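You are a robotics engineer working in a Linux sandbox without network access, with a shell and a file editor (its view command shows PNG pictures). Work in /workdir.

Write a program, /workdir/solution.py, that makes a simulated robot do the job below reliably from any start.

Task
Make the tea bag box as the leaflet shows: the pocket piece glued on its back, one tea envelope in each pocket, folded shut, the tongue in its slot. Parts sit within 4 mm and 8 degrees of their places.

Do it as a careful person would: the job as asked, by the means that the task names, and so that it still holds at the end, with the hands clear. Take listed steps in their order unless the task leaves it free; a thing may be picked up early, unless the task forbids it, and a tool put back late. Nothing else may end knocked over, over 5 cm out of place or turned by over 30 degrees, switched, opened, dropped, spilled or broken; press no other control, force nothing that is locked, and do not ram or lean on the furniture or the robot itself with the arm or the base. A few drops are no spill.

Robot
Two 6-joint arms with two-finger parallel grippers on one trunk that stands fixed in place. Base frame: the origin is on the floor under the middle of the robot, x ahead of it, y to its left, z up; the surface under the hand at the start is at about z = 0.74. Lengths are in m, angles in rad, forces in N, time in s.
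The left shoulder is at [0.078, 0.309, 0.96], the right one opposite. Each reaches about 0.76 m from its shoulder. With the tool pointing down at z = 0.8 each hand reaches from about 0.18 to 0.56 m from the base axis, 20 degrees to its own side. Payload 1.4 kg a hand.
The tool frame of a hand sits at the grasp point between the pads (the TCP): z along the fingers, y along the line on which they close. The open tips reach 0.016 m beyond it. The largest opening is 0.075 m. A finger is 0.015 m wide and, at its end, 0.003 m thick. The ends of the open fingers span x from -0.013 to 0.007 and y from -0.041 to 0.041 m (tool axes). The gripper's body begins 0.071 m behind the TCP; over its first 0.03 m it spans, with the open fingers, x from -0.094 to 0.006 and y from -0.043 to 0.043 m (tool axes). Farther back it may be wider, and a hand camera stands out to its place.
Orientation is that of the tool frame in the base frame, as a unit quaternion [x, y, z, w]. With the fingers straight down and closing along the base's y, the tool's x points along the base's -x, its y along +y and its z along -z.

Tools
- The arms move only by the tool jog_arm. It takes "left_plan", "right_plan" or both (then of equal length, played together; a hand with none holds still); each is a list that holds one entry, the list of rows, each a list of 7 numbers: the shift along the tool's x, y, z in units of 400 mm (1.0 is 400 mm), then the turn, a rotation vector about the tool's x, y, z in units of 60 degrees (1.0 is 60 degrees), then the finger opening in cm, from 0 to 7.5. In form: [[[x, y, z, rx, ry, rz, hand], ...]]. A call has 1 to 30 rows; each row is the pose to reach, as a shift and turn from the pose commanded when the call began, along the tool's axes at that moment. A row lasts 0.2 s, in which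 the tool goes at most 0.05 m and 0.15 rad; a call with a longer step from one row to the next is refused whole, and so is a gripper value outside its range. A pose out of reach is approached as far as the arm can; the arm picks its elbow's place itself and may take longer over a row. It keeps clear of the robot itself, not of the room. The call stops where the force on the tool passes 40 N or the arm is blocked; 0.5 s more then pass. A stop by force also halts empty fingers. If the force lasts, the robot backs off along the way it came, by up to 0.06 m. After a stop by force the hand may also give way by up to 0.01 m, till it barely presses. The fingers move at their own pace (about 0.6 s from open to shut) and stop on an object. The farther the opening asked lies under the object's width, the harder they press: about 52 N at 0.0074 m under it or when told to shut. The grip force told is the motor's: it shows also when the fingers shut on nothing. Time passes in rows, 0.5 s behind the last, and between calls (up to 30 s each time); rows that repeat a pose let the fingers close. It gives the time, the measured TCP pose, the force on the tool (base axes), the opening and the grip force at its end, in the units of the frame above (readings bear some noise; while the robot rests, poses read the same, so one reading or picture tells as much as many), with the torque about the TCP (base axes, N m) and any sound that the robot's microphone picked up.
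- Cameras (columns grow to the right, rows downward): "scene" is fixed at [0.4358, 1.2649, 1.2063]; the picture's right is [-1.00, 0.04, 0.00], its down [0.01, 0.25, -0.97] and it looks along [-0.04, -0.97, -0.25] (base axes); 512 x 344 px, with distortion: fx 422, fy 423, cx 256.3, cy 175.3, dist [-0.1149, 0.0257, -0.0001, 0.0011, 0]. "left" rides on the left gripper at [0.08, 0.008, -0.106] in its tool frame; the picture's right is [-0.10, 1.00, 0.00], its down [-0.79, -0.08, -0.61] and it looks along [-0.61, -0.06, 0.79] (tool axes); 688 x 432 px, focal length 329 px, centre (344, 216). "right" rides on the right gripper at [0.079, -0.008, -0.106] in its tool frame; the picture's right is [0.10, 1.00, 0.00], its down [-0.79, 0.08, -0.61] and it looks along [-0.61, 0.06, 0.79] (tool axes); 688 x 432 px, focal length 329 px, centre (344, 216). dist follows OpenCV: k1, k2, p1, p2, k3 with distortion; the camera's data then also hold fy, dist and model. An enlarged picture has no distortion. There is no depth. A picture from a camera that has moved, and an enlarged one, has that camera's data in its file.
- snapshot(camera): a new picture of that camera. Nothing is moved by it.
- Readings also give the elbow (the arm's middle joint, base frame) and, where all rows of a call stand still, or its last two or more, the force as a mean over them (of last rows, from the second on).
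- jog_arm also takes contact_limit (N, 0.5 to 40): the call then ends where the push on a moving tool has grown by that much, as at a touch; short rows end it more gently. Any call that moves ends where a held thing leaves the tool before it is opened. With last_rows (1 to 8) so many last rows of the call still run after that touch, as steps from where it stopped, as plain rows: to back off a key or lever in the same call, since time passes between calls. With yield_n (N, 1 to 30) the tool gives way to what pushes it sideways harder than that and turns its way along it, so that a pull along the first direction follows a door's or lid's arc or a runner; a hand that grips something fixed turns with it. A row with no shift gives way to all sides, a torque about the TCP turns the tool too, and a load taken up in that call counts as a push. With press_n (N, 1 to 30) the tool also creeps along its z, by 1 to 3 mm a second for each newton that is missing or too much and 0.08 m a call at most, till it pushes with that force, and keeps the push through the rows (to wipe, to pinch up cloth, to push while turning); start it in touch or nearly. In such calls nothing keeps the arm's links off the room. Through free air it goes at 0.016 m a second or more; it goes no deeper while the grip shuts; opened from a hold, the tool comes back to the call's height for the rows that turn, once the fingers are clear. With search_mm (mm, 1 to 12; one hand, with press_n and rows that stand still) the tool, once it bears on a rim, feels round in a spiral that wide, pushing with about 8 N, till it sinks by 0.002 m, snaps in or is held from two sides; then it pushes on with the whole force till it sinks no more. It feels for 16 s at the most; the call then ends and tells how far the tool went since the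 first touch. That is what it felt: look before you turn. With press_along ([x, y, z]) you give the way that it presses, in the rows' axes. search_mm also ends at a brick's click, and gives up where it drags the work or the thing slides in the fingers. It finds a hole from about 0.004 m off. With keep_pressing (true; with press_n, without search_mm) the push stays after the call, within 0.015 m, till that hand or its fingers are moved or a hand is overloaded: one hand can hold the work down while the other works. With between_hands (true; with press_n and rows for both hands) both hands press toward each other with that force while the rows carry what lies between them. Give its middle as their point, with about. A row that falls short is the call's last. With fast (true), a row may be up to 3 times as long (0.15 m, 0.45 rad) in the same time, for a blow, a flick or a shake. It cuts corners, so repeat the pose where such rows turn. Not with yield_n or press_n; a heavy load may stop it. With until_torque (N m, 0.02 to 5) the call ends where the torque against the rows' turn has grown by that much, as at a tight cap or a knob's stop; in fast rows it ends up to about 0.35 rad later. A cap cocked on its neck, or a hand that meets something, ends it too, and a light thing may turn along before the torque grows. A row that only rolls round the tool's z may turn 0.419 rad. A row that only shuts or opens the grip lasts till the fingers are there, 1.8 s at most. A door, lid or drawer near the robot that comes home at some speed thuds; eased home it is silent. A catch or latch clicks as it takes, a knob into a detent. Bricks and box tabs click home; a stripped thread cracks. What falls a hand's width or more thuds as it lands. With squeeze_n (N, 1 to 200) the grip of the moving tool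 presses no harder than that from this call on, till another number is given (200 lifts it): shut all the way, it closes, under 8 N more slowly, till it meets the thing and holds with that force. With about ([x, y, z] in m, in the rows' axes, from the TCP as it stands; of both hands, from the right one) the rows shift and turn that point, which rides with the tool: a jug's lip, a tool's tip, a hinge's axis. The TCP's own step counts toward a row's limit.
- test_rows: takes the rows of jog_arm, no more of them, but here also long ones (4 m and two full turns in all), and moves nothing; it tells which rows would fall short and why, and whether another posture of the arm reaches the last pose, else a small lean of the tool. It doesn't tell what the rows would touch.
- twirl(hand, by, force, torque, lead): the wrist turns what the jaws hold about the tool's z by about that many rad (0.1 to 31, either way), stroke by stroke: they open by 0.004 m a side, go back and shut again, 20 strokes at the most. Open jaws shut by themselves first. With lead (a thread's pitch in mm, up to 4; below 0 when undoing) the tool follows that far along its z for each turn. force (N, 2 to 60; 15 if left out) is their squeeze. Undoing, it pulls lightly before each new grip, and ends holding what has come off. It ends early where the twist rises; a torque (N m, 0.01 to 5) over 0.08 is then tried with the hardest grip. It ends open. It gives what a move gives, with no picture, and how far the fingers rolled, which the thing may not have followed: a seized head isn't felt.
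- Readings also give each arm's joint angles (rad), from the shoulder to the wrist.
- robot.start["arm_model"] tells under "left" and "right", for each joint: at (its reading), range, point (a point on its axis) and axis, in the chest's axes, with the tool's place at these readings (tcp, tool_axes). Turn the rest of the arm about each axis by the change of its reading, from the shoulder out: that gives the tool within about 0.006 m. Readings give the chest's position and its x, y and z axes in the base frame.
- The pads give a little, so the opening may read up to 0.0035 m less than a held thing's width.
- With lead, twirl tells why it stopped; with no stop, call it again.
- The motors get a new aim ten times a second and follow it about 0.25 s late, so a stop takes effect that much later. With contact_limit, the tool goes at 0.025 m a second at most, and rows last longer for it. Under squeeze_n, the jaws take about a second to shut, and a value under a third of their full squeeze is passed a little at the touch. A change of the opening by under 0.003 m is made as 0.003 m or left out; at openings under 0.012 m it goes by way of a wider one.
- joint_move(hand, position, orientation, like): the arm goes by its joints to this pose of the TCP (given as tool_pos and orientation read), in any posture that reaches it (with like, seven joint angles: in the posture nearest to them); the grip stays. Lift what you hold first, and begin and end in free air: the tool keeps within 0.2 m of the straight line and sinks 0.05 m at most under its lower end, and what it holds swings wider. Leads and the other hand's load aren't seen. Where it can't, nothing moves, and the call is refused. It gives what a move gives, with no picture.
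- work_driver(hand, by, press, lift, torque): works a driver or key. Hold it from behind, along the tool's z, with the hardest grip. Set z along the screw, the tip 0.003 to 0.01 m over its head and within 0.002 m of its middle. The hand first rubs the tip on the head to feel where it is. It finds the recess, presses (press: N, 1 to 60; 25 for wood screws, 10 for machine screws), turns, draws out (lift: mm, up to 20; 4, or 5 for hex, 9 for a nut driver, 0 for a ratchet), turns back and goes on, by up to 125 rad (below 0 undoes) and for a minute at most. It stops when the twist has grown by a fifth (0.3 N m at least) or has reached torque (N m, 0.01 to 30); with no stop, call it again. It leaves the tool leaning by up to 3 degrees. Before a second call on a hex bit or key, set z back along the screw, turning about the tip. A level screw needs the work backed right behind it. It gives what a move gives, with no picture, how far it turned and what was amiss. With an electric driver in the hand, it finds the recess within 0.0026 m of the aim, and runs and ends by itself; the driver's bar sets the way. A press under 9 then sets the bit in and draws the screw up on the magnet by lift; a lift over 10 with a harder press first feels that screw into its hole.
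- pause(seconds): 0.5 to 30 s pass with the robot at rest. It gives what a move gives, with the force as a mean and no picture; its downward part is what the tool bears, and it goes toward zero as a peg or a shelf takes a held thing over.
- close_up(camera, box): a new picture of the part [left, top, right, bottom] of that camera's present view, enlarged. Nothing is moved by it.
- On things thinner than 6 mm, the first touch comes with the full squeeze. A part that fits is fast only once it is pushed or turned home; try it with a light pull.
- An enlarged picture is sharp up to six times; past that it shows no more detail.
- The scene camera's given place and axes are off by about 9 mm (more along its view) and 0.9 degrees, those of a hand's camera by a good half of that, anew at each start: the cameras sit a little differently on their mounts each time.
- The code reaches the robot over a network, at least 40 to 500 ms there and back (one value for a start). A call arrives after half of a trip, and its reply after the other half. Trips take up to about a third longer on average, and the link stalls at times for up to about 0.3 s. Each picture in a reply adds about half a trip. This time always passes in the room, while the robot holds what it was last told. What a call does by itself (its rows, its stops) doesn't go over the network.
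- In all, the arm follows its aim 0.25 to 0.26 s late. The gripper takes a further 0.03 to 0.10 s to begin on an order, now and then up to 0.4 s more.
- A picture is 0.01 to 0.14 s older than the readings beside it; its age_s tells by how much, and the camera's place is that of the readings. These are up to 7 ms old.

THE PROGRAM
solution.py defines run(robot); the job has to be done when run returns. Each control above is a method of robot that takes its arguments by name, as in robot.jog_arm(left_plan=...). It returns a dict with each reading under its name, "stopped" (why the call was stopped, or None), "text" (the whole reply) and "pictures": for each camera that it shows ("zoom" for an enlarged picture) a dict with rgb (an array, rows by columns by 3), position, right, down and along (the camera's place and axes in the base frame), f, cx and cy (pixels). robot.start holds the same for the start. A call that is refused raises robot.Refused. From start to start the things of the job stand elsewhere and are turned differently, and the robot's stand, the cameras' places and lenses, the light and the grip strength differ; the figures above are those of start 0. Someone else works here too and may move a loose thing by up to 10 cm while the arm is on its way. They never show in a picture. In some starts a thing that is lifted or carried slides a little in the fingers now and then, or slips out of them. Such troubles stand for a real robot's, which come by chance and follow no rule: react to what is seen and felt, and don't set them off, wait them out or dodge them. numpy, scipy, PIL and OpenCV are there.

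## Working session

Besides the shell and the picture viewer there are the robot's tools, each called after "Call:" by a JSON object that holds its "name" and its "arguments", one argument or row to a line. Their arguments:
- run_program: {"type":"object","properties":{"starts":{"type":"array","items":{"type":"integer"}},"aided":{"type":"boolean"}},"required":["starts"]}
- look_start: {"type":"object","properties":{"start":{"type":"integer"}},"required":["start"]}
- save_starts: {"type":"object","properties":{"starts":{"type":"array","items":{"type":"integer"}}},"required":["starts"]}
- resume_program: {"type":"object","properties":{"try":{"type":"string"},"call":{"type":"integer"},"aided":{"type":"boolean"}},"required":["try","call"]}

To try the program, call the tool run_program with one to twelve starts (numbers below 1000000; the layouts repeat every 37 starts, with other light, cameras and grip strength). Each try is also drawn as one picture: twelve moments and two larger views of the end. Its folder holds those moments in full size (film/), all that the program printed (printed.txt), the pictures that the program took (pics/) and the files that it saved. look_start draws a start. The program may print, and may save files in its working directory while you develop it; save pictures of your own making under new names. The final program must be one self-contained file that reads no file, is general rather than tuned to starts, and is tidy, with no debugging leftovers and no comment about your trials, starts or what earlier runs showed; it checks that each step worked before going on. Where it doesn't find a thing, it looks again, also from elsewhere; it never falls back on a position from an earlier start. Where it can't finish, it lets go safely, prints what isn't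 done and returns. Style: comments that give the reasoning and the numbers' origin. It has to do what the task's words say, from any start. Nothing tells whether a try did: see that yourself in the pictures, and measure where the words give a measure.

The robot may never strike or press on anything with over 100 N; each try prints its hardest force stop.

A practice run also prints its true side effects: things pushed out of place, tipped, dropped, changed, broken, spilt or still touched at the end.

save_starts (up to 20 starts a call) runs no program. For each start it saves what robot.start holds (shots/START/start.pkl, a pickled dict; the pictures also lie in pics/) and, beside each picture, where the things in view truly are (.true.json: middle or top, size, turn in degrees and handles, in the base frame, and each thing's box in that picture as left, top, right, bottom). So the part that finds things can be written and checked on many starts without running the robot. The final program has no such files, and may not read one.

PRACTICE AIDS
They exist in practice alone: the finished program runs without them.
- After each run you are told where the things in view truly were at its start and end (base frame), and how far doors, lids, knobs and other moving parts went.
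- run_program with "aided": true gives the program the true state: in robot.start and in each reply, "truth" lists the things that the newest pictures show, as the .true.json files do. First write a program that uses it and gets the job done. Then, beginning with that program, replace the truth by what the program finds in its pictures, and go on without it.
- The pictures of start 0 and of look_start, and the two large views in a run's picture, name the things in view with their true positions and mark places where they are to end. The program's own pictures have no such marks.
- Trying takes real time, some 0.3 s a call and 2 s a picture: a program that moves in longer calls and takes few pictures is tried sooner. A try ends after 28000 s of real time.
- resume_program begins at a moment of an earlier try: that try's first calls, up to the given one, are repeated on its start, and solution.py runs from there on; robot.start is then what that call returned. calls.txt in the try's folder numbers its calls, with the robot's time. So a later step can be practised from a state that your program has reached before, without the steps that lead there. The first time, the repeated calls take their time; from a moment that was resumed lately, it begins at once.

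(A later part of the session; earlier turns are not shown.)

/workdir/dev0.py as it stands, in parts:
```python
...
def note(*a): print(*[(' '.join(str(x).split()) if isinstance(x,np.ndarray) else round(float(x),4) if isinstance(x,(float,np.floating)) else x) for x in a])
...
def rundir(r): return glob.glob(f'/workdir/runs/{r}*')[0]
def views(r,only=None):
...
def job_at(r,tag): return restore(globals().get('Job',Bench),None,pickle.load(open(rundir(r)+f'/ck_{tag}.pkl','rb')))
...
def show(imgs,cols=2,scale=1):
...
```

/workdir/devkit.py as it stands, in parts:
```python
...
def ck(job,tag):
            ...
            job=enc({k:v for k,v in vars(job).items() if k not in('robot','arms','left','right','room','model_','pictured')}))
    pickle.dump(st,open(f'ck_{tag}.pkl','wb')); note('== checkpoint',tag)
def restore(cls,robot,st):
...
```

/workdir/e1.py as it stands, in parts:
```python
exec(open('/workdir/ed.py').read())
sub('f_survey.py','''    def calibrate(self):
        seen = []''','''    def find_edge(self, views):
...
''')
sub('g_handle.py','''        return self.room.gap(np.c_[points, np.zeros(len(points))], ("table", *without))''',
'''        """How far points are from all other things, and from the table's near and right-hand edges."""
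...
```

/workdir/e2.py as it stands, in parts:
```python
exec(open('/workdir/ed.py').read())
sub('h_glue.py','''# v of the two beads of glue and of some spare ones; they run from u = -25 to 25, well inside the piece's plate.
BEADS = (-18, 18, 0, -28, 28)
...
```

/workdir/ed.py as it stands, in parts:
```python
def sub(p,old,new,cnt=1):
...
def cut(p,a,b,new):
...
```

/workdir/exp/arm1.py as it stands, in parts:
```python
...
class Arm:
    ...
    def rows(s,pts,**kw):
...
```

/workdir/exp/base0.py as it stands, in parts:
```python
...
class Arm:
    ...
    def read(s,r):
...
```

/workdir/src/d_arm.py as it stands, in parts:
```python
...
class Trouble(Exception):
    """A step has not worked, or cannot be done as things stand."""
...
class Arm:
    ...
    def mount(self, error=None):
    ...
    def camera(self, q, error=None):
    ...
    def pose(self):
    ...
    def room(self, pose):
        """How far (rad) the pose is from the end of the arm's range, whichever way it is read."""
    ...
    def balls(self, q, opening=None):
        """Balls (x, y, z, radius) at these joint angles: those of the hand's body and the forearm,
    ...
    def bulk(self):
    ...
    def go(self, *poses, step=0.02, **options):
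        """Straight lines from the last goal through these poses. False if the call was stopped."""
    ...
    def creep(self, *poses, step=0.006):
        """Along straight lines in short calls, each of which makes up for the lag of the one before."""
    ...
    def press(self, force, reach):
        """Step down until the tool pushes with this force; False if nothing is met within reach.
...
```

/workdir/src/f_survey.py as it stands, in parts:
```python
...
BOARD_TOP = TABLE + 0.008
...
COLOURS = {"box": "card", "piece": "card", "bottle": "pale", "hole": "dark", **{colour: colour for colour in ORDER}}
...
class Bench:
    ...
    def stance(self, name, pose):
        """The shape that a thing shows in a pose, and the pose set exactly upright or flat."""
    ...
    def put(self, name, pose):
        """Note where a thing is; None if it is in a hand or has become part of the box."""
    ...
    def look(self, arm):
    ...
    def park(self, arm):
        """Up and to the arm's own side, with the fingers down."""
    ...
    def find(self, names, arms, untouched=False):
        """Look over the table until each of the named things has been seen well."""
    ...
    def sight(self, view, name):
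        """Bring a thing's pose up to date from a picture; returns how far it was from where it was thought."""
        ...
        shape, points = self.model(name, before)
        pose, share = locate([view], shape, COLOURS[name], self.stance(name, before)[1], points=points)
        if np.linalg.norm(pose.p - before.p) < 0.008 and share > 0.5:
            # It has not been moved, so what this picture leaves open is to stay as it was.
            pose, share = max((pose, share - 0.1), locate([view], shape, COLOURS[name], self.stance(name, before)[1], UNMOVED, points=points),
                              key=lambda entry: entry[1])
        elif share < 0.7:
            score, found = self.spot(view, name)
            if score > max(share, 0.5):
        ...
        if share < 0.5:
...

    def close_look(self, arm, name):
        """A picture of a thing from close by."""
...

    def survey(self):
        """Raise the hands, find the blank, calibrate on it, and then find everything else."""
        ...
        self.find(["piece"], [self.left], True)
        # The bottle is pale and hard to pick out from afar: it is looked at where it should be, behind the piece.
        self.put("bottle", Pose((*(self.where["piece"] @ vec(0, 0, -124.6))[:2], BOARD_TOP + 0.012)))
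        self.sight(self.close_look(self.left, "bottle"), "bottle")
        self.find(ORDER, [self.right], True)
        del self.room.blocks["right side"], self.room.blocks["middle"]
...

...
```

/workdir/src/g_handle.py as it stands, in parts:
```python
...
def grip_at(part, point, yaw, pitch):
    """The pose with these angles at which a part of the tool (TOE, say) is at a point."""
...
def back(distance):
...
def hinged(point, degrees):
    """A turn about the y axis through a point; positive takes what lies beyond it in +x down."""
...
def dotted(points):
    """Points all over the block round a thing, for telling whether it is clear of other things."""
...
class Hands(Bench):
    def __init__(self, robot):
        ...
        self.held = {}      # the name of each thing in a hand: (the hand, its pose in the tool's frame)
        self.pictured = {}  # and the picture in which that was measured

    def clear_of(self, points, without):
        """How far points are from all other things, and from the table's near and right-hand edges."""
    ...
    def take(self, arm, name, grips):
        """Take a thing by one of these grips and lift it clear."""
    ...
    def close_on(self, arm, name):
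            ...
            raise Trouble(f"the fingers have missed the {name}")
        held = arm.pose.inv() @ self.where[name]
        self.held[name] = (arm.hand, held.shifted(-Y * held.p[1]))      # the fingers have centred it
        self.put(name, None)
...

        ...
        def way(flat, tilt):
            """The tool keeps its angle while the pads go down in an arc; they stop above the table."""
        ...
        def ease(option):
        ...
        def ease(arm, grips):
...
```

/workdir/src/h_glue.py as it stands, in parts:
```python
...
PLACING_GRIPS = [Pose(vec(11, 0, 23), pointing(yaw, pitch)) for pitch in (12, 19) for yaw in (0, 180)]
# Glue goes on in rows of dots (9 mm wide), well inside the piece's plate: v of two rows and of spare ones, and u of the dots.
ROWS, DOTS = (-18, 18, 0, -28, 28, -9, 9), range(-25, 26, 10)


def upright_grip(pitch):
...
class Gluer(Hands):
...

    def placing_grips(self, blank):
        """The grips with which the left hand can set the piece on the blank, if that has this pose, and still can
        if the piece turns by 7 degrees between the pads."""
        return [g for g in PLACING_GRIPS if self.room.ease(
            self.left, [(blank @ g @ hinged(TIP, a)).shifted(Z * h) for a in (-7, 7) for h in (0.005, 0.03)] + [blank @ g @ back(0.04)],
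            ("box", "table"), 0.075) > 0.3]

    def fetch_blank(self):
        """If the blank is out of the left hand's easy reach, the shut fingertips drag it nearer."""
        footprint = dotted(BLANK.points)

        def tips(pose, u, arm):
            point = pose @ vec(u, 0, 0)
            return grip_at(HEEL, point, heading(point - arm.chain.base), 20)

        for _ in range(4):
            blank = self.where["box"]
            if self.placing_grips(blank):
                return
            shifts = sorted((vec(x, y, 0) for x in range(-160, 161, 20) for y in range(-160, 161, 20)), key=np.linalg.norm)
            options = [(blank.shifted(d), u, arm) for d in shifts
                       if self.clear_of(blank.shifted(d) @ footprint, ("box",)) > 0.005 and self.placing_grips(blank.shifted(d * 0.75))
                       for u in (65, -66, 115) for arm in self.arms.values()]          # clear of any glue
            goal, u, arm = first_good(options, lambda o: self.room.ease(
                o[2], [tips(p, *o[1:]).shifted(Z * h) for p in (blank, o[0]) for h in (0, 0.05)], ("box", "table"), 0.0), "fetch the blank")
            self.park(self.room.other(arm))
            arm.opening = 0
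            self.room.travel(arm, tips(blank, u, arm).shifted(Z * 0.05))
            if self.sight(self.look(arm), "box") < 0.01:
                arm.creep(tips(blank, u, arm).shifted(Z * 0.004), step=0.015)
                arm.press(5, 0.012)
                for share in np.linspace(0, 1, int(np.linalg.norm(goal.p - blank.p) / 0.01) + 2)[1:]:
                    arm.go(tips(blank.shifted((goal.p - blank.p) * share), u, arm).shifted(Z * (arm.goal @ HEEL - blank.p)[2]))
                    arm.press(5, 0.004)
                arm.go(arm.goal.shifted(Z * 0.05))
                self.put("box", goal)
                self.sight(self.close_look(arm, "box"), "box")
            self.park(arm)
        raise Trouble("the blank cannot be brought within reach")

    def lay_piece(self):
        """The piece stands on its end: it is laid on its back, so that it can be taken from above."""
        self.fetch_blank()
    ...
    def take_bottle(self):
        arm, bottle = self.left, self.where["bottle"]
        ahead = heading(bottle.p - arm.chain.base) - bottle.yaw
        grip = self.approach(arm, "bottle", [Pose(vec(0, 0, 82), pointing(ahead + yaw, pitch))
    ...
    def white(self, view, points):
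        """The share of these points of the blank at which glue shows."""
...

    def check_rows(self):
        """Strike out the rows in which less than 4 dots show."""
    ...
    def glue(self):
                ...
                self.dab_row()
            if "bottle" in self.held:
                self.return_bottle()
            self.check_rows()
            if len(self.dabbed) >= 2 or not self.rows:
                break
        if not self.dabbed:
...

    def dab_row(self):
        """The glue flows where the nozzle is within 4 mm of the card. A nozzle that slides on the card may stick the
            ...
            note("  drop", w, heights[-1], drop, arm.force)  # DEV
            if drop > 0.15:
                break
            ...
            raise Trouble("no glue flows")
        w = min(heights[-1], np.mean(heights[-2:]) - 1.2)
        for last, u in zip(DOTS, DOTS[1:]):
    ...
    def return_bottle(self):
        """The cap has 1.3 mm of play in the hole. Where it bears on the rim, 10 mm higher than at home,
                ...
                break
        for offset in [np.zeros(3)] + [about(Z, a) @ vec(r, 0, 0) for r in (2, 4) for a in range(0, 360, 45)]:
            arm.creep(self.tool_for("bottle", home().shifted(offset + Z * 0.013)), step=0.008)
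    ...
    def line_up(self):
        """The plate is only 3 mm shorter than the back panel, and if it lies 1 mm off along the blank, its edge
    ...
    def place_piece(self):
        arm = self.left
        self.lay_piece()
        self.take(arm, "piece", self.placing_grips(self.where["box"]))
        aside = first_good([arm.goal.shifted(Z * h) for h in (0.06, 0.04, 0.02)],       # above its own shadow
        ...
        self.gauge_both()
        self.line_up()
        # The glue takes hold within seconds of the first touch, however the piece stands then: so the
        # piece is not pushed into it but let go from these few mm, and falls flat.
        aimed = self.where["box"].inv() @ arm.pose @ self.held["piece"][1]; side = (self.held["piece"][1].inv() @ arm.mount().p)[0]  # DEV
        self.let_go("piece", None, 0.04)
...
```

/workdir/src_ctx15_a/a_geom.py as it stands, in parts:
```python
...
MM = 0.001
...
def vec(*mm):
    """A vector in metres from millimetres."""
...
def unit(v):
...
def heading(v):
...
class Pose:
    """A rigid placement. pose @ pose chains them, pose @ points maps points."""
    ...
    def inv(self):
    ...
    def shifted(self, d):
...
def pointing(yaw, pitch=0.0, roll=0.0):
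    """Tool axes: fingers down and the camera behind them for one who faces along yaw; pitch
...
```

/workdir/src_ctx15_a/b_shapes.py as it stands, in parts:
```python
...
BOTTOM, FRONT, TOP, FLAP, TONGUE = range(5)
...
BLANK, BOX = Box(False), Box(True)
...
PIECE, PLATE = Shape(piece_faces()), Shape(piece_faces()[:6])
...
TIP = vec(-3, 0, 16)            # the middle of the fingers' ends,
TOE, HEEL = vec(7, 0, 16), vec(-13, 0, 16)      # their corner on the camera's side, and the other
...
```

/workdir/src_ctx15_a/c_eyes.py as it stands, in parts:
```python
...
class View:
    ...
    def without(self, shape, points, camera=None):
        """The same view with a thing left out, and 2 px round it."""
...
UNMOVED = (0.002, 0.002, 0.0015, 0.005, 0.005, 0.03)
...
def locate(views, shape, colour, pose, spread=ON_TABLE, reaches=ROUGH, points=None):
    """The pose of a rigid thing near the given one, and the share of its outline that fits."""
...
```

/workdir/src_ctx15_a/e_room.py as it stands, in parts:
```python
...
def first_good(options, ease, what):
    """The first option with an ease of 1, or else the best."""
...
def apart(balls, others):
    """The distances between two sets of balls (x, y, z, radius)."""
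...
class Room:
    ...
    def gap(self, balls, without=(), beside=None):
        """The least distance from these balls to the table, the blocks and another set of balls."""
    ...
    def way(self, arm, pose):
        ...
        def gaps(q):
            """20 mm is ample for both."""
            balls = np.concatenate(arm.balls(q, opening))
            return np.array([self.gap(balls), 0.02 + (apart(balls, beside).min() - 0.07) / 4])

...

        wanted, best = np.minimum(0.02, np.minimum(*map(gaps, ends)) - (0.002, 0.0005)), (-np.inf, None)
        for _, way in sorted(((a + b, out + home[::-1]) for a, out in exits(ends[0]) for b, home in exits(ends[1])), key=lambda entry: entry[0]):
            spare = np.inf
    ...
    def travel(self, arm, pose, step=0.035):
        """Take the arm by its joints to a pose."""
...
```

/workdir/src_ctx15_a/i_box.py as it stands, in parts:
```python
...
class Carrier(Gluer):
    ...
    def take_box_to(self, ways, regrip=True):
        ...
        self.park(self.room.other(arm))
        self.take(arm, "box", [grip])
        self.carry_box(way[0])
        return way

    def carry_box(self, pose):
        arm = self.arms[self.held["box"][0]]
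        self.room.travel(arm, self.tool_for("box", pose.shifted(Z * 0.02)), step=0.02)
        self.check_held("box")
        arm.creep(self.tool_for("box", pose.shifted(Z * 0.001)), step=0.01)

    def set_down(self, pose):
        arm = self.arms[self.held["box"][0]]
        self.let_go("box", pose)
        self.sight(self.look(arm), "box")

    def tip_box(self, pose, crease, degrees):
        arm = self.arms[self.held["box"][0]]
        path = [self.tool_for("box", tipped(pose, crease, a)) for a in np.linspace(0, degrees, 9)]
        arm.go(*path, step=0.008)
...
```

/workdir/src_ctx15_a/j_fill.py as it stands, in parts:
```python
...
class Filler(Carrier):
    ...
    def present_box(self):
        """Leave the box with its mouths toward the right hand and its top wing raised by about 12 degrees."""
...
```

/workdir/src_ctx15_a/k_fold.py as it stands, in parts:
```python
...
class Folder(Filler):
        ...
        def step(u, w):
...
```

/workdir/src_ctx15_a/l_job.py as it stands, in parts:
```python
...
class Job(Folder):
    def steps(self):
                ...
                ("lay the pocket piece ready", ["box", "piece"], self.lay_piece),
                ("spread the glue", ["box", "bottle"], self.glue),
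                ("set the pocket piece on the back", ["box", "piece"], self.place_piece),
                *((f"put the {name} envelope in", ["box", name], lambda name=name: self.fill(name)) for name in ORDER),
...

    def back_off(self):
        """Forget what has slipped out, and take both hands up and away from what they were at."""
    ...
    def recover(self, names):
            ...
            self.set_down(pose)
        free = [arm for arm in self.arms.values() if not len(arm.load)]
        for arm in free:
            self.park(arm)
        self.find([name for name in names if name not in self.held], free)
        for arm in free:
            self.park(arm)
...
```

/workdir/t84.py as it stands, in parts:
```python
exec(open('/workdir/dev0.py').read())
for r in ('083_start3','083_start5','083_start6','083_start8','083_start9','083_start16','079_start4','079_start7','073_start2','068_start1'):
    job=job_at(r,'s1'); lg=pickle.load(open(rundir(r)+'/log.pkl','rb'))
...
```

View /tmp/m.png

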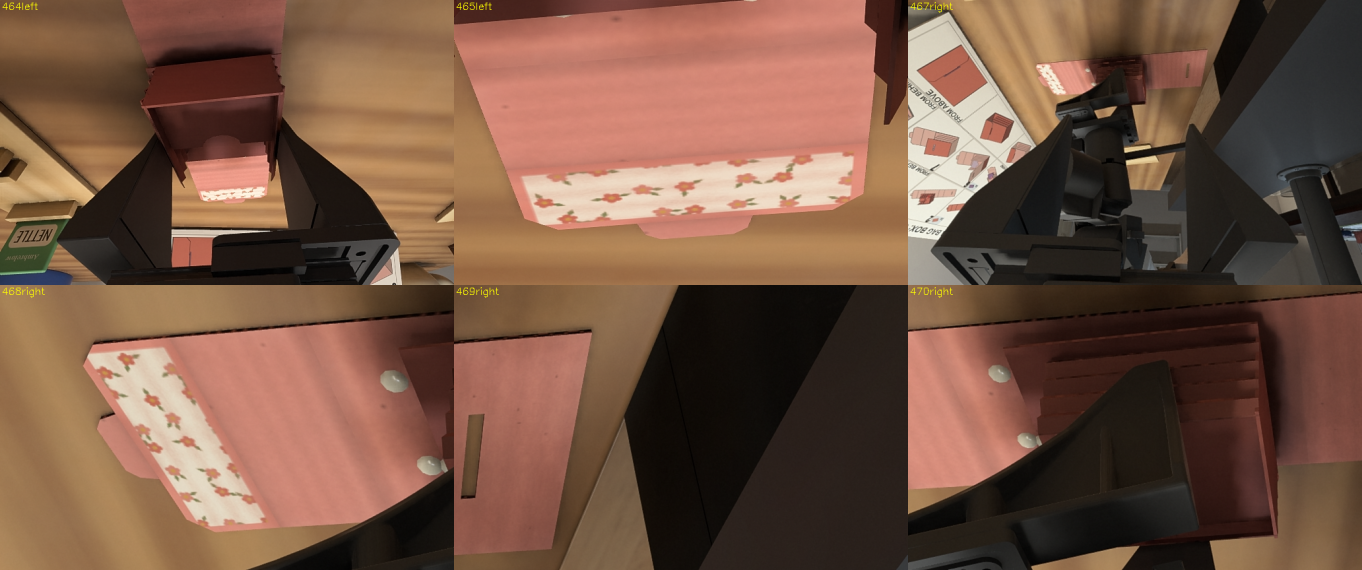

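```bash
cd /workdir && awk '{n=substr($1,2)+0} (n>=130 && n<=416)' runs/083_start9/out.txt | grep -E "box|TROUBLE|fetch" | grep -v DONE | cut -c1-150; cat > t89.py <<'EOF'
exec(open('/workdir/dev0.py').read())
r='083_start9'; lg=pickle.load(open(rundir(r)+'/log.pkl','rb')); last=None
for v in lg['views']:
    T=v['truth']; T=T['things'] if isinstance(T,dict) else T
    b=[(t['centre'],t['yaw']) for t in T or [] if t['name']=='tea bag box']
    if b and b!=last: print(v['n'],b); last=b
EOF
python3 t89.py
```

```text
#137 t195   ease look at the box 2.3654
#141 t198   sight box 0.9944 ([ 382.9 -110.9  741.3] mm, [  -0.1   -0.2 -162.3] deg) [10.37 -5.99 -0.22]
#142 t203   ease fetch the blank 3.619
#146 t209   sight box 0.9954 ([ 383.2 -109.4  740.9] mm, [  -0.2   -0.1 -162.1] deg) [ 0.32 1.43 -0.37]
#166 t227   ease look at the box 2.4398
#170 t231   sight box 1.0 ([ 373.7 -118.1  741.3] mm, [  -0.1   -0.2 -166.6] deg) [10.79 -7.19 0.02]
#171 t235   ease fetch the blank 3.0748
#175 t241   sight box 0.9932 ([ 373.9 -116.6  741. ] mm, [  -0.    -0.1 -166.4] deg) [ 0.15 1.49 -0.33]
#195 t259   ease look at the box 2.4632
#198 t262   sight box 0.9941 ([ 363.7 -126.1  741.6] mm, [   0.    -0.2 -172. ] deg) [10.03 -8.07 0.28]
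#261 t339   sight box 0.9677 ([ 363.4 -123.2  740.2] mm, [   0.1   -0.1 -171.6] deg) [-0.33 2.94 -1.34]
#292 t365   sight box 0.9907 ([ 363.6 -122.6  740.7] mm, [   0.    -0.1 -171.7] deg) [0.2 0.57 0.46]
#348 t418   ease look at the box 2.2184
#352 t424   sight box 0.9903 ([ 364.4 -125.4  741.5] mm, [  -0.2   -0.1 -171.7] deg) [ 0.82 -2.79 0.83]
#352 t424   ease fetch the blank 2.5348
#358 t430   sight box 0.9858 ([ 363.3 -125.2  741.7] mm, [   0.    -0.  -171.9] deg) [-1.15 0.19 0.15]
#375 t446   ease look at the box 2.4799
#379 t449   sight box 0.7544 ([ 336.3 -129.9  741.6] mm, [  -0.1   -0.1 -171.9] deg) [-8.12 -4.51 0.04]
#415 t491   sight box 0.7981 ([ 335.5 -130.4  741. ] mm, [  -0.1   -0.  -172. ] deg) [-0.79 -0.52 -0.52]
5 [([0.388, -0.107, 0.741], -68.0)]
141 [([0.379, -0.112, 0.741], -72.0)]
170 [([0.369, -0.12, 0.741], -76.0)]
198 [([0.359, -0.128, 0.741], -81.0)]
```

```bash
cd /workdir && cat > t90.py <<'EOF'
exec(open('/workdir/dev0.py').read())
r='083_start9'; lg=pickle.load(open(rundir(r)+'/log.pkl','rb')); job=job_at(r,'s3')
for n,name,kw,rep in lg['log']:
    if 470<=n<=486:
        if 'left_tool_pos' not in rep: print(n,name); continue
        rep=dict(rep,time=0)
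        for a in job.arms.values(): a.note(rep); a.goal=a.pose
        print(n,name,[(k[0],len(v[0])) for k,v in kw.items() if 'plan' in k],job.right.q,job.right.pose.p/MM,round(apart(job.left.bulk(),job.right.bulk()).min()/MM))
        if n==476:
            arm=job.right; w=[arm.q]+job.room.way(arm,Pose((0.27,-0.33, 0.98), pointing(0, 10))); print(np.array(w))
            print([round(apart(np.concatenate(arm.balls(a+(b-a)*s)),job.left.bulk()).min()/MM) for a,b in zip(w,w[1:]) for s in np.linspace(0,1,6)])
            print([round(job.room.gap(np.concatenate(arm.balls(a+(b-a)*s)))/MM) for a,b in zip(w,w[1:]) for s in np.linspace(0,1,6)])
print(job.right.chain.limits.T)
EOF
python3 t90.py; sed -n '/^class Chain/,$p' src/a_geom.py
```

```text
470 close_up
471 pause [] [-0.12 -0.11  1.96  1.31  1.17 -1.63] [ 308.52 -303.67  969.58] 81
472 pause [] [-0.12 -0.11  1.96  1.31  1.17 -1.63] [ 308.52 -303.67  969.58] 81
473 jog_arm [('l', 6)] [-0.12 -0.11  1.96  1.31  1.17 -1.63] [ 308.52 -303.67  969.58] 59
474 pause [] [-0.12 -0.11  1.96  1.31  1.17 -1.63] [ 308.52 -303.67  969.58] 59
475 jog_arm [('r', 2)] [-0.12 -0.11  1.96  1.31  1.17 -1.63] [ 308.52 -303.67  969.58] 59
476 jog_arm [('r', 14)] [-0.14 -0.25  2.02  1.18  1.55 -0.14] [ 269.18 -329.77  979.52] 80
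[[-0.14 -0.25  2.02  1.18  1.55 -0.14]
 [-0.13 -0.25  2.02  1.18  1.56 -0.14]]
[80, 80, 80, 80, 80, 80]
[149, 149, 149, 150, 150, 150]
477 jog_arm [('r', 5)] [ 0.24 -0.07  1.87  1.26  1.57  0.24] [ 287.12 -236.36  983.2 ] 2
478 jog_arm [('r', 2)] [ 0.19 -0.15  1.88  1.32  1.57  0.19] [ 267.97 -251.86  997.4 ] 25
479 jog_arm [('r', 3)] [ 0.25 -0.1   1.86  1.32  1.57  0.24] [ 271.62 -236.57  994.59] 9
480 jog_arm [('r', 2)] [ 0.12 -0.12  1.87  1.32  1.56  0.12] [ 273.63 -266.93  994.19] 32
481 jog_arm [('r', 3)] [ 0.24 -0.06  1.85  1.32  1.56  0.23] [ 276.97 -235.84  989.11] 7
482 jog_arm [('r', 2)] [ 0.18 -0.09  1.76  1.42  1.56  0.19] [ 272.95 -250.82 1015.22] 25
483 jog_arm [('r', 3)] [ 0.25 -0.06  1.76  1.4   1.57  0.24] [ 275.15 -235.22 1009.34] 8
484 jog_arm [('r', 2)] [ 0.13 -0.05  1.74  1.42  1.57  0.14] [ 282.77 -263.15 1014.43] 36
485 jog_arm [('r', 2)] [0.11 0.03 1.69 1.24 1.59 0.11] [ 341.05 -268.05 1001.6 ] 20
486 pause [] [0.11 0.03 1.69 1.24 1.59 0.11] [ 341.15 -268.05 1001.6 ] 20
[[-2.58 -1.54  0.03 -1.54  0.03 -2.06]
 [ 3.02  2.06  3.05  1.54  3.11  2.06]]
class Chain:
    """An arm's kinematics, from robot.start["arm_model"]. The third of its seven joints is fixed."""
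    MOVING = [0, 1, 3, 4, 5, 6]

    def __init__(self, start, hand):
        model = start["arm_model"][hand]
        chest = Pose(start["chest position"], np.array(start["chest axes"]).T)
        self.at = np.array(model["at"])[self.MOVING]
        self.limits = np.array(model["range"])[self.MOVING]
        self.points = chest @ np.array(model["point"])[self.MOVING]
        self.axes = np.array([unit(chest.R @ model["axis"][j]) for j in self.MOVING])
        u, _, vt = np.linalg.svd(np.array(model["tool_axes"]).T)
        self.tool = chest @ Pose(model["tcp"], u @ vt)
        # With the elbow and the wrist's yaw at a right angle and all else at zero, the upper arm
        # stands up and the hand points ahead: the link lengths for the inverse are read off there.
        tool, points, axes = self.forward([0, 0, np.pi / 2, 0, np.pi / 2, 0], True)
        self.base = points[0]
        self.signs = np.sign([axes[0, 2], axes[4, 2], axes[5, 0]])
        wrist = np.array([points[4, 0], self.base[1], points[3, 2]])
        self.wrist_in_tool = tool.inv() @ wrist
        self.shoulder = np.array([points[1, 0] - self.base[0], points[1, 2]])
        self.upper = points[2, 2] - points[1, 2]
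        fore = points[3] - points[2]
        self.fore, self.fore_bend = np.hypot(fore[0], fore[2]), np.arctan2(fore[2], fore[0])
        self.hand = wrist[0] - points[3, 0]

    def forward(self, q, with_joints=False):
        link, points, axes = Pose(), [], []
        for point, axis, angle in zip(self.points, self.axes, np.asarray(q) - self.at):
            points.append(link @ point)
            axes.append(link.R @ axis)
            R = turn(axis * angle)
            link = link @ Pose(point - R @ point, R)
        tool = link @ self.tool
        return (tool, np.array(points), np.array(axes)) if with_joints else tool

    def inverse(self, pose):
        """Joint angles (elbow up) and the least room that is left to a joint's limit or to the
        stretched arm, in rad; below zero the pose is out of reach."""
        wrist = pose @ self.wrist_in_tool - self.base
        swing = np.arctan2(wrist[1], wrist[0])
        R = turn(Z * -swing) @ pose.R
        dip, yaw = np.arctan2(-R[2, 2], R[0, 2]), np.arcsin(np.clip(R[1, 2], -1, 1))
        rest = (turn(Y * dip) @ turn(Z * yaw)).T @ R
        roll = np.arctan2(rest[2, 1], rest[1, 1])
        ahead = np.hypot(wrist[0], wrist[1]) - self.hand * np.cos(dip) - self.shoulder[0]
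        up = wrist[2] + self.base[2] + self.hand * np.sin(dip) - self.shoulder[1]
        cos = (ahead ** 2 + up ** 2 - self.upper ** 2 - self.fore ** 2) / (2 * self.upper * self.fore)
        bend = np.arccos(np.clip(cos, -1, 1))
        lean = np.arctan2(ahead, up) - np.arctan2(self.fore * np.sin(bend), self.upper + self.fore * np.cos(bend))
        elbow = bend + self.fore_bend
        q = np.array([swing * self.signs[0], lean, elbow, dip + np.pi / 2 - lean - elbow,
                      np.pi / 2 + yaw * self.signs[1], roll * self.signs[2]])
        stretch = bend - 0.25 if cos < 1 else -0.25 - (cos - 1) * 3
        return q, min(np.min(q - self.limits[:, 0]), np.min(self.limits[:, 1] - q), stretch)
```

```bash
cd /workdir && cat > e3.py <<'EOF'
exec(open('/workdir/ed.py').read())
# dabbing margins
sub('h_glue.py','if drop > 0.15:','if drop > 0.3:')
sub('h_glue.py','w = min(heights[-1], np.mean(heights[-2:]) - 1.2)','w = min(heights[-1] - 0.5, np.mean(heights[-2:]) - 1.4)')
sub('h_glue.py','for a in range(0, 360, 45)]:','for a in (0, 180, 90, 270, 45, 225, 135, 315)]:')
# open time
sub('h_glue.py','''range(-25, 26, 10)
''','''range(-25, 26, 10)
OPEN_TIME = 280     # s; the glue dries in about 300 (measured), without changing its look
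''')
cut('h_glue.py','    def check_rows(self):','    def dab_row(self):','''    def wet_rows(self, ahead=90):
        """The rows that will still be wet so many seconds from now; placing the piece takes about 90."""
        return [v for v, time in self.dabbed.items() if self.left.time + ahead - time < OPEN_TIME]

    def check_rows(self):
        """Strike out the rows in which less than 4 dots show."""
        view = self.close_look(self.left, "box")
        self.sight(view, "box")
        for v in self.wet_rows():
            dots = np.array([self.white(view, [vec(u + a, v + b, 1) for a in (-2, 0, 2) for b in (-2, 0, 2)]) for u in DOTS])
            note("  dots", v, dots)  # DEV
            if np.sum(dots > 0.4) < 4:
                del self.dabbed[v]

    def glue(self):
        """See to it that there are two wet rows, as long as there is room for more, and that the bottle is back."""
        def wanted():
            return len(self.wet_rows()) < 2 and self.rows

        while wanted() or "bottle" in self.held:
            if "bottle" not in self.held:
                self.take_bottle()
            while wanted():
                self.dab_row()
            self.return_bottle()
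            self.check_rows()
        if not self.wet_rows():
            raise Trouble("there is no wet glue on the blank")

''')
sub('h_glue.py','''        self.lay_piece()
        self.take(arm, "piece", self.placing_grips(self.where["box"]))''','''        if "bottle" in self.held:
            self.glue()
        self.lay_piece()
        self.glue()
        self.take(arm, "piece", self.placing_grips(self.where["box"]))''')
sub('h_glue.py','''        self.line_up()
        # The glue takes''','''        self.line_up()
        if not self.wet_rows(30):
            raise Trouble("the glue has dried")
        # The glue takes''')
# fetching
sub('h_glue.py','''    def placing_grips(self, blank):''','''    def placing_grips(self, blank, least=0.1):''')
sub('h_glue.py','''("box", "table"), 0.075) > 0.3]
''','''("box", "table"), 0.075) > least]
''')
sub('h_glue.py','''        return [g for g in PLACING_GRIPS if self.room.ease(
            self.left, [(blank @ g @ hinged(TIP, a)).shifted(Z * h) for a in (-7, 7) for h in (0.005, 0.03)] + [blank @ g @ back(0.04)],
            ("box", "table"), 0.075) > least]
''','''        eases = [(self.room.ease(self.left, [(blank @ g @ hinged(TIP, a)).shifted(Z * h) for a in (-7, 7) for h in (0.005, 0.03)]
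                                 + [blank @ g @ back(0.04)], ("box", "table"), 0.075), g) for g in PLACING_GRIPS]
        return [g for ease, g in eases if ease > 0.3] or [g for ease, g in eases if ease > least]
''')
cut('h_glue.py','    def fetch_blank(self):','    def lay_piece(self):','''    def fetch_blank(self):
        """If the blank is out of the left hand's easy reach, the shut fingertips drag it nearer. They press on its
        middle (u = 25) unless there is glue, and go 12 mm farther, since the arm gives by that much."""
        footprint = dotted(BLANK.points)

        def tips(pose, u, arm):
            point = pose @ vec(u, 0, 0)
            return grip_at(HEEL, point, heading(point - arm.chain.base), 20)

        for attempt in range(5):
            blank, bare = self.where["box"], len(self.rows) == len(ROWS)
            if self.placing_grips(blank, 0.3 if bare and attempt < 4 else 0.1):
                return
            shifts = sorted((vec(x, y, 0) for x in range(-160, 161, 20) for y in range(-160, 161, 20) if x or y), key=np.linalg.norm)
            options = [(d + 0.012 * unit(d), u, arm) for d in shifts
                       if self.clear_of(blank.shifted(d) @ footprint, ("box",)) > 0.005 and self.placing_grips(blank.shifted(d - 0.01 * unit(d)), 0.3)
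                       for u in (25, 65, -66, 115)[not bare:] for arm in self.arms.values()]
            shift, u, arm = first_good(options, lambda o: self.room.ease(o[2], [
                tips(blank.shifted(d), *o[1:]).shifted(Z * h) for d in (0, o[0]) for h in (0, 0.05)], ("box", "table"), 0.0), "fetch the blank")
            self.park(self.room.other(arm))
            arm.opening = 0
            self.room.travel(arm, tips(blank, u, arm).shifted(Z * 0.05))
            if self.sight(self.look(arm), "box") < 0.01:
                arm.creep(tips(blank, u, arm).shifted(Z * 0.004), step=0.015)
                arm.press(5, 0.012)
                for share in np.linspace(0, 1, int(np.linalg.norm(shift) / 0.01) + 2)[1:]:
                    arm.go(tips(blank.shifted(shift * share), u, arm).shifted(Z * (arm.goal @ HEEL - blank.p)[2]))
                    arm.press(5, 0.004)
                self.put("box", blank.shifted((arm.pose @ HEEL - blank @ vec(u, 0, 0)) * (1, 1, 0)))
                arm.go(arm.goal.shifted(Z * 0.05))
                self.sight(self.close_look(arm, "box"), "box")
            self.park(arm)
        raise Trouble("the blank cannot be brought within reach")

''')
# sight
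sub('f_survey.py','''        pose, share = locate([view], shape, COLOURS[name], self.stance(name, before)[1], points=points)
        if np.linalg''','''        pose, share = locate([view], shape, COLOURS[name], self.stance(name, before)[1], points=points)
        for u in (-30, 30, -60, 60) if name == "box" else ():
            if share < 0.9:             # its long sides fit even if it has been moved along them
                other, fits = locate([view], shape, "card", self.stance(name, before)[1] @ Pose(vec(u, 0, 0)), points=points)
                if fits > share + 0.1:
                    pose, share = other, fits
        if np.linalg''')
# planner
sub('e_room.py','0.02 + (apart(balls, beside).min() - 0.07) / 4])','0.02 + (apart(balls, beside).min() - 0.07) / 2])')
sub('e_room.py','''        wanted, best = np.minimum(0.02, np.minimum(*map(gaps, ends)) - (0.002, 0.0005)), (-np.inf, None)
''','''        if gaps(ends[1])[1] < min(0.008, gaps(ends[0])[1]):
            raise Trouble(f"the other arm is in the {arm.hand} hand's way")
        wanted, best = np.minimum(0.02, np.minimum(*map(gaps, ends)) - (0.002, 0.001)), (-np.inf, None)
''')
# bond
sub('i_box.py','''        self.take(arm, "box", [grip])
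        self.carry_box(way[0])
        return way
''','''        self.take(arm, "box", [grip])
        if self.angles[TOP] < 5:
            self.check_bond(arm)
        self.carry_box(way[0])
        return way

    def check_bond(self, arm):
        """When the piece is first lifted, the blank has to come up with it."""
        held, lying = self.held["box"][1], self.taken_from
        view = self.look(arm).without(PIECE, held @ PIECE.points, arm.mount())
        stays, comes = (locate([view], BLANK, "card", pose, UNMOVED)[1] for pose in (lying, arm.pose @ held))
        note("  bond", stays, comes)  # DEV
        if stays > max(comes + 0.1, 0.7):
            self.glued, self.dabbed, self.held["piece"] = False, {}, self.held.pop("box")
            arm.load = held @ dotted(PIECE.points)
            self.put("box", lying)
            raise Trouble("the glue has not held")
''')
sub('g_handle.py','''        held = arm.pose.inv() @ self.where[name]
        self.held''','''        held, self.taken_from = arm.pose.inv() @ self.where[name], self.where[name]
        self.held''')
sub('g_handle.py','''        self.pictured = {}  # and the picture in which that was measured
''','''        self.pictured = {}  # and the picture in which that was measured
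        self.taken_from = None      # where the last of them lay
''')
sub('l_job.py','''["box", "piece"], self.place_piece),''','''["box", "piece"], self.join),''')
sub('l_job.py','''    def back_off(self):''','''    def join(self):
        """The bond is tried by the first lift of the box, so that belongs to this step."""
        if not self.glued:
            self.place_piece()
        self.present_box()

    def back_off(self):''')
EOF
python3 e3.py && sed -n 140,336p src/k_fold.py
```

```text
            raise Trouble("the tongue is not to be made out")
        self.angles = np.minimum(angles, 100)       # beyond that the tongue is lost against the flap
        self.put("box", box)

    def crease_tongue(self, arm):
        """It is taken between the fingertips and turned up; then the outer finger wipes it over and presses
        it down to about 160 degrees, from where it springs back to a right angle."""
        def wipe(u, w, lean):
            """The outer finger's inner edge at w, and at u from the crease of the flat flap."""
            return leaning(self.where["box"], vec(CREASES[TONGUE][0] + u, 0, w) + about(Y, lean) @ vec(6, 0, 0), lean)

        def st(tag): note(tag, tr(*HING), arm.force, ((self.where["box"].inv() @ arm.pose @ TIP) / MM + (116, 0, 0)))  # DEV
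        lean = max(-50, self.angles[TOP:].sum() - 90)
        arm.opening = 1.6
        arm.go(self.fork(lean, 40), step=0.015)
        arm.creep(self.fork(lean, 14), step=0.015)
        arm.settle()
        self.measure_creases(self.look(arm), 2)
        arm.creep(self.fork(lean, 1.5), step=0.005)
        arm.fingers(0.3, squeeze_n=200)
        arm.creep(self.fork(22, 1.5), step=0.02)
        # The inner finger feels for the flap on the table, and then keeps just clear of it.
        arm.fingers(1.2)
        arm.creep(wipe(-3.5, 8, 15))
        arm.settle()
        if not arm.press(2, 0.012):
            raise Trouble("the fingertips have not met the flap")
        w = 2 + (self.where["box"].inv() @ arm.pose @ TIP - about(Y, 15) @ vec(6, 0, 0))[2] / MM
        if DEBUG: self.robot.snapshot(camera=arm.hand); st(w)  # DEV
        arm.trim = np.zeros(6)
        arm.creep(wipe(-2, w, 15), wipe(5.5, w, 15), step=0.003)
        arm.settle()
        if DEBUG: self.robot.snapshot(camera=arm.hand); st("over")  # DEV
        arm.creep(wipe(5.5, w, 6), step=0.006)
        arm.settle()
        arm.press(4, 0.008)
        if DEBUG: self.robot.snapshot(camera=arm.hand); st("pressed")  # DEV
        arm.trim = np.zeros(6)
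        arm.go(wipe(-4, w + 4, 10), wipe(-6, 25, 12), step=0.005)
        self.angles[TOP:] = 5, 0, 90

    def raise_wing(self, arm):
        """By the tongue, so far that it stays at about 13 degrees. The crease's friction keeps the tongue on
        the side it came from, so it is turned to a right angle again as the wing goes back."""
        arm.creep(self.fork(8, 16), step=0.015)
        arm.settle()
        arm.creep(self.fork(8, 2.5))
        arm.fingers(0, squeeze_n=8)
        arm.creep(self.fork(13, 2.5, 15), self.fork(22, 2.5, 38), self.fork(18, 2.5, 15), step=0.01)
        arm.fingers(1.6)
        arm.go(self.fork(18, 15, 15), step=0.008)
        self.angles[TOP:TONGUE] = 13, 1

    def bend_tongue(self):
        """The tongue goes into its slot only if it stays at about a right angle, and the wing has to
        stand so high that a finger gets under it."""
        arm = self.folding_hands(self.where["box"])[1]
        for _ in range(8):
            self.measure_wing(arm)
            if self.angles[TONGUE] < 75:
                self.crease_tongue(arm)
            elif self.angles[TOP] < 9:
                self.raise_wing(arm)
            else:
                return
        raise Trouble("the tongue does not stay bent")

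    def sight_slot(self, view, spread):
        slot = self.slot
        sights = [(view, shape, colour, lambda x, shape=shape, camera=view.camera: (slot.nudged(x) @ shape.points, camera))
                  for shape, colour in ((SLIT, "dark"), (OVAL, "white"))]
        x, shares = fit(sights, spread, ROUGH)
        note("  slot", shares, x[:3] @ slot.R / MM, np.degrees(x[5]))  # DEV
        if shares.max() < 0.5:
            raise Trouble("the slot is not to be made out")
        self.slot = slot.nudged(x)

    def feel_front(self):
        box = self.where["box"]
        arm = self.folding_hands(box)[1]
        self.slot = Pose(box @ vec(-15.5, 0, 37.5), about(Z, box.yaw))
        arm.opening = 0
        arm.go(leaning(box, vec(-60, 0, 75), 0), step=0.015)
        arm.creep(resting(self.slot, -12, 12, 0), step=0.03)
        self.sight_slot(self.look(arm), (0.01, 0.01, 0.002, 1e-4, 1e-4, 0.03))
        arm.creep(resting(self.slot, -12, 3, 0))
        arm.settle()
        if not arm.press(2, 0.012):
            raise Trouble("the fingertips have not met the box")
        note("  front at", self.slot.inv() @ arm.pose @ TIP / MM, arm.force)  # DEV
        self.slot = self.slot.shifted(Z * (arm.pose @ TIP - self.slot.p)[2])
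        arm.go(resting(self.slot, -12, 15, 0))

    def fold_top(self):
        box = self.where["box"]
        holder, arm = self.folding_hands(box)
        arm.opening = 0
        arm.go(leaning(box, vec(-50, 0, 85), -10), leaning(box, vec(-140, 0, 50), -45), step=0.015)
        self.measure_creases(self.look(arm), (1, 1, 5, 5, 2))
        box, (top, flap) = self.where["box"], self.angles[TOP:TONGUE]
        start = pushing(box, self.angles, FLAP, 21.5, -45)
        start = start.shifted(Z * max(0, TABLE + 0.003 - (start @ TIP)[2]))
        arm.creep(start.shifted(box.R @ vec(-15, 0, 0)), step=0.012)
        arm.settle()
        arm.creep(start)
        self.sweep(arm, FLAP, (top + 5, flap + 1, 21.5, -45), (30, 5, 21.5, -45), (90, 6, 21.5, -45), (93, 15, 21.5, -45), (92, 60, 21.5, -26))

    def slot_gap(self, arm):
        """How much of the slot's width (mm) shows black ahead of the tongue."""
        view = self.look(arm)
        bare = copy.copy(view)
        bare.hidden = view.hidden.copy()
        bare.hide(self.slot @ (np.array([(u, v, w) for u in (-9, 7) for v in (-14, 14) for w in (1, 4)]) * MM))
        self.sight_slot(bare, (0.003, 0.003, 0.0002, 1e-4, 1e-4, 0.01))
        side, across = np.sign((self.slot.inv() @ view.camera.p)[1]), np.arange(-3, 5, 0.1)
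        grid = self.slot @ (np.array([[(u, side * v, 0) for u in across] for v in np.arange(2, 16, 0.5)]) * MM)
        zoom = self.enlarge(view, grid.reshape(-1, 3))
        red = sample(cv2.GaussianBlur(zoom.rgb[..., 0].astype(np.float32), (0, 0), 1.5), zoom.pixels(grid), 255)
        black, profile = np.percentile(red, 1), red[:10].mean(0)
        note("   profile", black, np.round(profile[::4]))  # DEV
        return 0.1 * np.sum(profile < black + 0.3 * (np.median(profile[across > 3]) - black))

    def tuck(self):
        """With the fingers 14 mm apart, the rear one presses the flap down and carries it along by friction, and
        the front one is hooked over the tongue. The tongue leaves 2.7 mm of the slot's width free: what shows
        of that tells where its tip is. False if it does not find the slot."""
        arm = self.folding_hands(self.slot)[1]

        def hook(u, w, lean=3):
            """The rear finger's inner edge at u and w."""
            return leaning(self.slot, vec(u, 0, w) + about(Y, lean) @ vec(7, 0, 0), lean) @ ASIDE

        def step(u, w):
            arm.creep(hook(u, w), step=0.004)
            arm.settle(0.001, 2)
            gap = self.slot_gap(arm)
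            at = (self.slot.inv() @ arm.pose @ TIP - about(Y, 3) @ vec(7, 0, 0)) / MM
            note("  tuck", u, w, at, "gap", gap, tr(*HING), arm.force)  # DEV
            return at[0], at[2], gap

        def find_slot():
            """The tip is lined up at w = 9, just above the front. At 5.4 it is either 2 mm deep in the slot, or it
            bears on the rim, and then it drops in as it is moved on. Returns the finger's u."""
            u = -11.5
            for _ in range(12):
                at, w, gap = step(u, 9)
                if 0.3 < gap < 2.5:
                    at, w, gap = step(at + gap - 0.3, 5.4)
                    for _ in range(4):
                        if w < 6.1 and 0.3 < gap < (1.9 if arm.clicks == clicks else 3):
                            return at
                        at, w, gap = step(at + (gap - 1 if gap > 0.3 else -1.5), 5.4)
                    arm.creep(hook(at, 9))
                u = at + (gap - 1.2 if gap > 0.3 else -1.8)

        arm.opening, clicks = 1.4, arm.clicks
        arm.creep(hook(-11, 11, -26), hook(-10, 9.5, -12), hook(-10, 9.5, 0), step=0.004)
        u = find_slot()
        # The flap is taken down, and forward until the tongue stands upright, but no farther than to the click.
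        for du, w in () if u is None else ((0.5, 4.4), (1, 3.4), (2.5, 3.4), (4, 3.2), (5.5, 3), (7, 3)):
            if arm.clicks > clicks:
                break
            arm.creep(hook(u + du, w))
            if 1: self.robot.snapshot(camera=arm.hand); note("  home", du, w, self.slot.inv() @ arm.pose @ TIP / MM, tr(*HING))  # DEV
        if u is not None:
            arm.press(4 if arm.clicks > clicks else 10, 0.006)
        arm.go(arm.goal.shifted(Z * 0.04), step=0.005)
        return u is not None

    def is_shut(self, arm):
        """Whether the flap stays down over the slot's edge, by its white print."""
        view = self.look(arm)
        share = max(locate([view], PRINT, "white", self.slot @ Pose(vec(u, 0, 1.5)), (0.004, 0.004, 0.001, 0.01, 0.01, 0.04))[1]
                    for u in (-12, -6, 0, 6, 12))       # the light box follows the fingers a little as they let go
        note("  shut", 0.0, share, arm.clicks, tr(*HING))  # DEV
        return share > 0.5

    def shut(self):
        self.place_for_folding()
        holder, arm = self.folding_hands(self.where["box"])
        self.fold_front()
        ck(self, "front")  # DEV
        self.bend_tongue()
        ck(self, "bent")  # DEV
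        self.feel_front()
        for _ in range(3):
            self.fold_top()
            ck(self, "over")  # DEV
            if self.tuck() and self.is_shut(arm):
                self.angles = SHUT.copy()
                self.put("box", self.where["box"])
                holder.go(holder.goal.shifted(Z * 0.012), holder.goal.shifted(Z * 0.012) @ back(0.06), step=0.006)
                if self.is_shut(arm):
                    return
                break
            self.angles[TOP:TONGUE] = SPRUNG
        raise Trouble("the tongue has not caught in its slot")
```

```bash
cd /workdir && cat > e4.py <<'EOF'
exec(open('/workdir/ed.py').read())
sub('f_survey.py','''        # The bottle is pale and hard to pick out from afar: it is looked at where it should be, behind the piece.
        self.put("bottle", Pose((*(self.where["piece"] @ vec(0, 0, -124.6))[:2], BOARD_TOP + 0.012)))
        self.sight(self.close_look(self.left, "bottle"), "bottle")
''','''        self.put("bottle", Pose((*(self.where["piece"] @ vec(0, 0, -124.6))[:2], BOARD_TOP + 0.012)))      # behind the piece
        self.find_bottle()
''')
sub('f_survey.py','''    def survey(self):''','''    def find_bottle(self):
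        """The bottle is pale and hard to pick out from afar, so it is first looked at where it should be."""
        self.put("bottle", self.where["bottle"] or self.where["hole"])
        try:
            self.sight(self.close_look(self.left, "bottle"), "bottle")
        except Trouble:
            self.find(["bottle"], [self.left])

    def survey(self):''')
sub('h_glue.py','''        arm, bottle = self.left, self.where["bottle"]
''','''        self.find_bottle()
        arm, bottle = self.left, self.where["bottle"]
''')
sub('l_job.py','["box", "bottle"], self.glue','["box"], self.glue')
sub('l_job.py','''        free = [arm for arm in self.arms.values() if not len(arm.load)]
        for arm in free:
            self.park(arm)
        self.find([name for name in names if name not in self.held], free)
''','''        for arm in (self.left, self.right, self.left):      # either may be in the other's way
            with contextlib.suppress(Trouble):
                self.park(arm)
        free = [arm for arm in self.arms.values() if not len(arm.load)]
        self.find([name for name in names if name not in self.held and not (name == "piece" and self.glued)], free)
''')
EOF
python3 e4.py && cat > t91.py <<'EOF'
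exec(open('/workdir/dev0.py').read())
for s,n in((3,456),(5,389),(8,370),(6,451)):
    r=f'095_start{s}'; job=job_at(r,'s4'); v=views(r,[n])[n]; job.arms['left']=job.left=v.arm; arm=v.arm
    lying=job.where['box']; held=Pose(arm.pose.p-Z*.026,arm.pose.R).inv()@lying
    job.taken_from=lying; job.held['box']=('left',held); job.look=lambda a:v
    try: job.check_bond(arm)
    except Trouble as e: print(e)
r='083_start9'; job=job_at(r,'s3'); v=views(r,[379])[379]; job.put('box',job.where['box'].shifted(vec(-20,0,0))); t=time.time(); job.sight(v,'box'); print(time.time()-t)
# least gap between the arms in good runs
for r in('083_start3','083_start5','083_start8','079_start4','079_start7'):
    lg=pickle.load(open(rundir(r)+'/log.pkl','rb')); job=job_at(r,'s3'); g=[]
    for n,name,kw,rep in lg['log']:
        if name=='jog_arm' and n%2:
            for a in job.arms.values(): a.note(rep)
            g.append((round(apart(job.left.bulk(),job.right.bulk()).min()/MM),n))
    print(r,sorted(g)[:1],[n for d,n in g if d<50][::4],[l.split()[0]+l.split()[-1] for l in open(rundir(r)+'/out.txt') if 'checkpoint' in l][-5:])
EOF
python3 t91.py; sed -n 1,30p src/a_geom.py
```

```text
  bond 0.3153 0.964
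  bond 0.4909 0.7941
  bond 0.3409 0.9315
  bond 0.9894 0.2603
the glue has not held
  sight box 0.9883 ([ 363.2 -126.1  741.6] mm, [  -0.1   -0.2 -172. ] deg) [18.82 -0.69 0.06]
0.05338859558105469
083_start3 [(15, 1021)] [823, 929, 949, 983, 991, 999, 1011] ['#726s8', '#797front', '#938bent', '#985over', '#1030s9']
083_start5 [(21, 975)] [821, 895, 927, 935, 943, 961, 971] ['#716s8', '#796front', '#886bent', '#928over', '#982s9']
083_start8 [(19, 1043)] [963, 999, 1007, 1015, 1027, 1045] ['#729s8', '#802front', '#957bent', '#999over', '#1053s9']
079_start4 [(5, 1017)] [15, 949, 957, 991, 999, 1015, 1023] ['#742s7', '#779s8', '#855front', '#943bent', '#988over']
079_start7 [(6, 1045)] [799, 913, 923, 957, 965, 973, 995, 1019, 1041, 1049] ['#695s8', '#772front', '#910bent', '#956over', '#1056s9']
import contextlib
import copy

import cv2
import numpy as np
from scipy.ndimage import gaussian_filter1d, map_coordinates
from scipy.optimize import least_squares
from scipy.spatial.transform import Rotation

MM = 0.001
X, Y, Z = np.eye(3)


def vec(*mm):
    """A vector in metres from millimetres."""
    return np.array(mm, float) * MM


def unit(v):
    return np.asarray(v, float) / np.linalg.norm(v)


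def turn(v):
    """The rotation matrix of a rotation vector (Rodrigues)."""
    return cv2.Rodrigues(np.asarray(v, float))[0]


def about(axis, degrees):
    return turn(unit(axis) * np.radians(degrees))
```

```bash
cd /workdir && cat > e5.py <<'EOF'
exec(open('/workdir/ed.py').read())
sub('a_geom.py','''import contextlib
import copy
''','''"""Make the tea bag box as the leaflet shows.

Both arms are first calibrated on pictures of the flat blank, and the other things are found. The left
hand dabs glue on the back panel, puts the bottle back and sets the pocket piece on the glue, watched by
the right hand's camera. The right hand puts the green, the yellow and the purple envelope into the
pockets. Then the bottom and the front are folded over, the tongue is creased, the top and the flap are
folded over, and the tongue is tucked into its slot.

All that is known of the things' places comes from the hands' cameras. Lengths are in m, except in vec()
and where mm are named; angles are in degrees, except those of the joints and of fits.
"""
import contextlib
import copy
''')
EOF
python3 e5.py; cat > src/z_run.py <<'EOF'


def run(robot):
    Job(robot).work()
EOF
python3 build.py m1.py; cat s
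```

```text
#!/bin/bash
# summary of all starts of a run
for d in $(ls -d /workdir/runs/${1}*); do echo "== $(basename $d)"; grep -E 'TROUBLE|CRASH|Error|PIECE OFF|  shut [0-9]| bent |heard|end cpu|!!' $d/out.txt | sed 's/box=.*\[\x27  File/ [File/' | cut -c1-${2:-170}; grep DONE $d/out.txt | tail -1 | cut -c1-60; done
```

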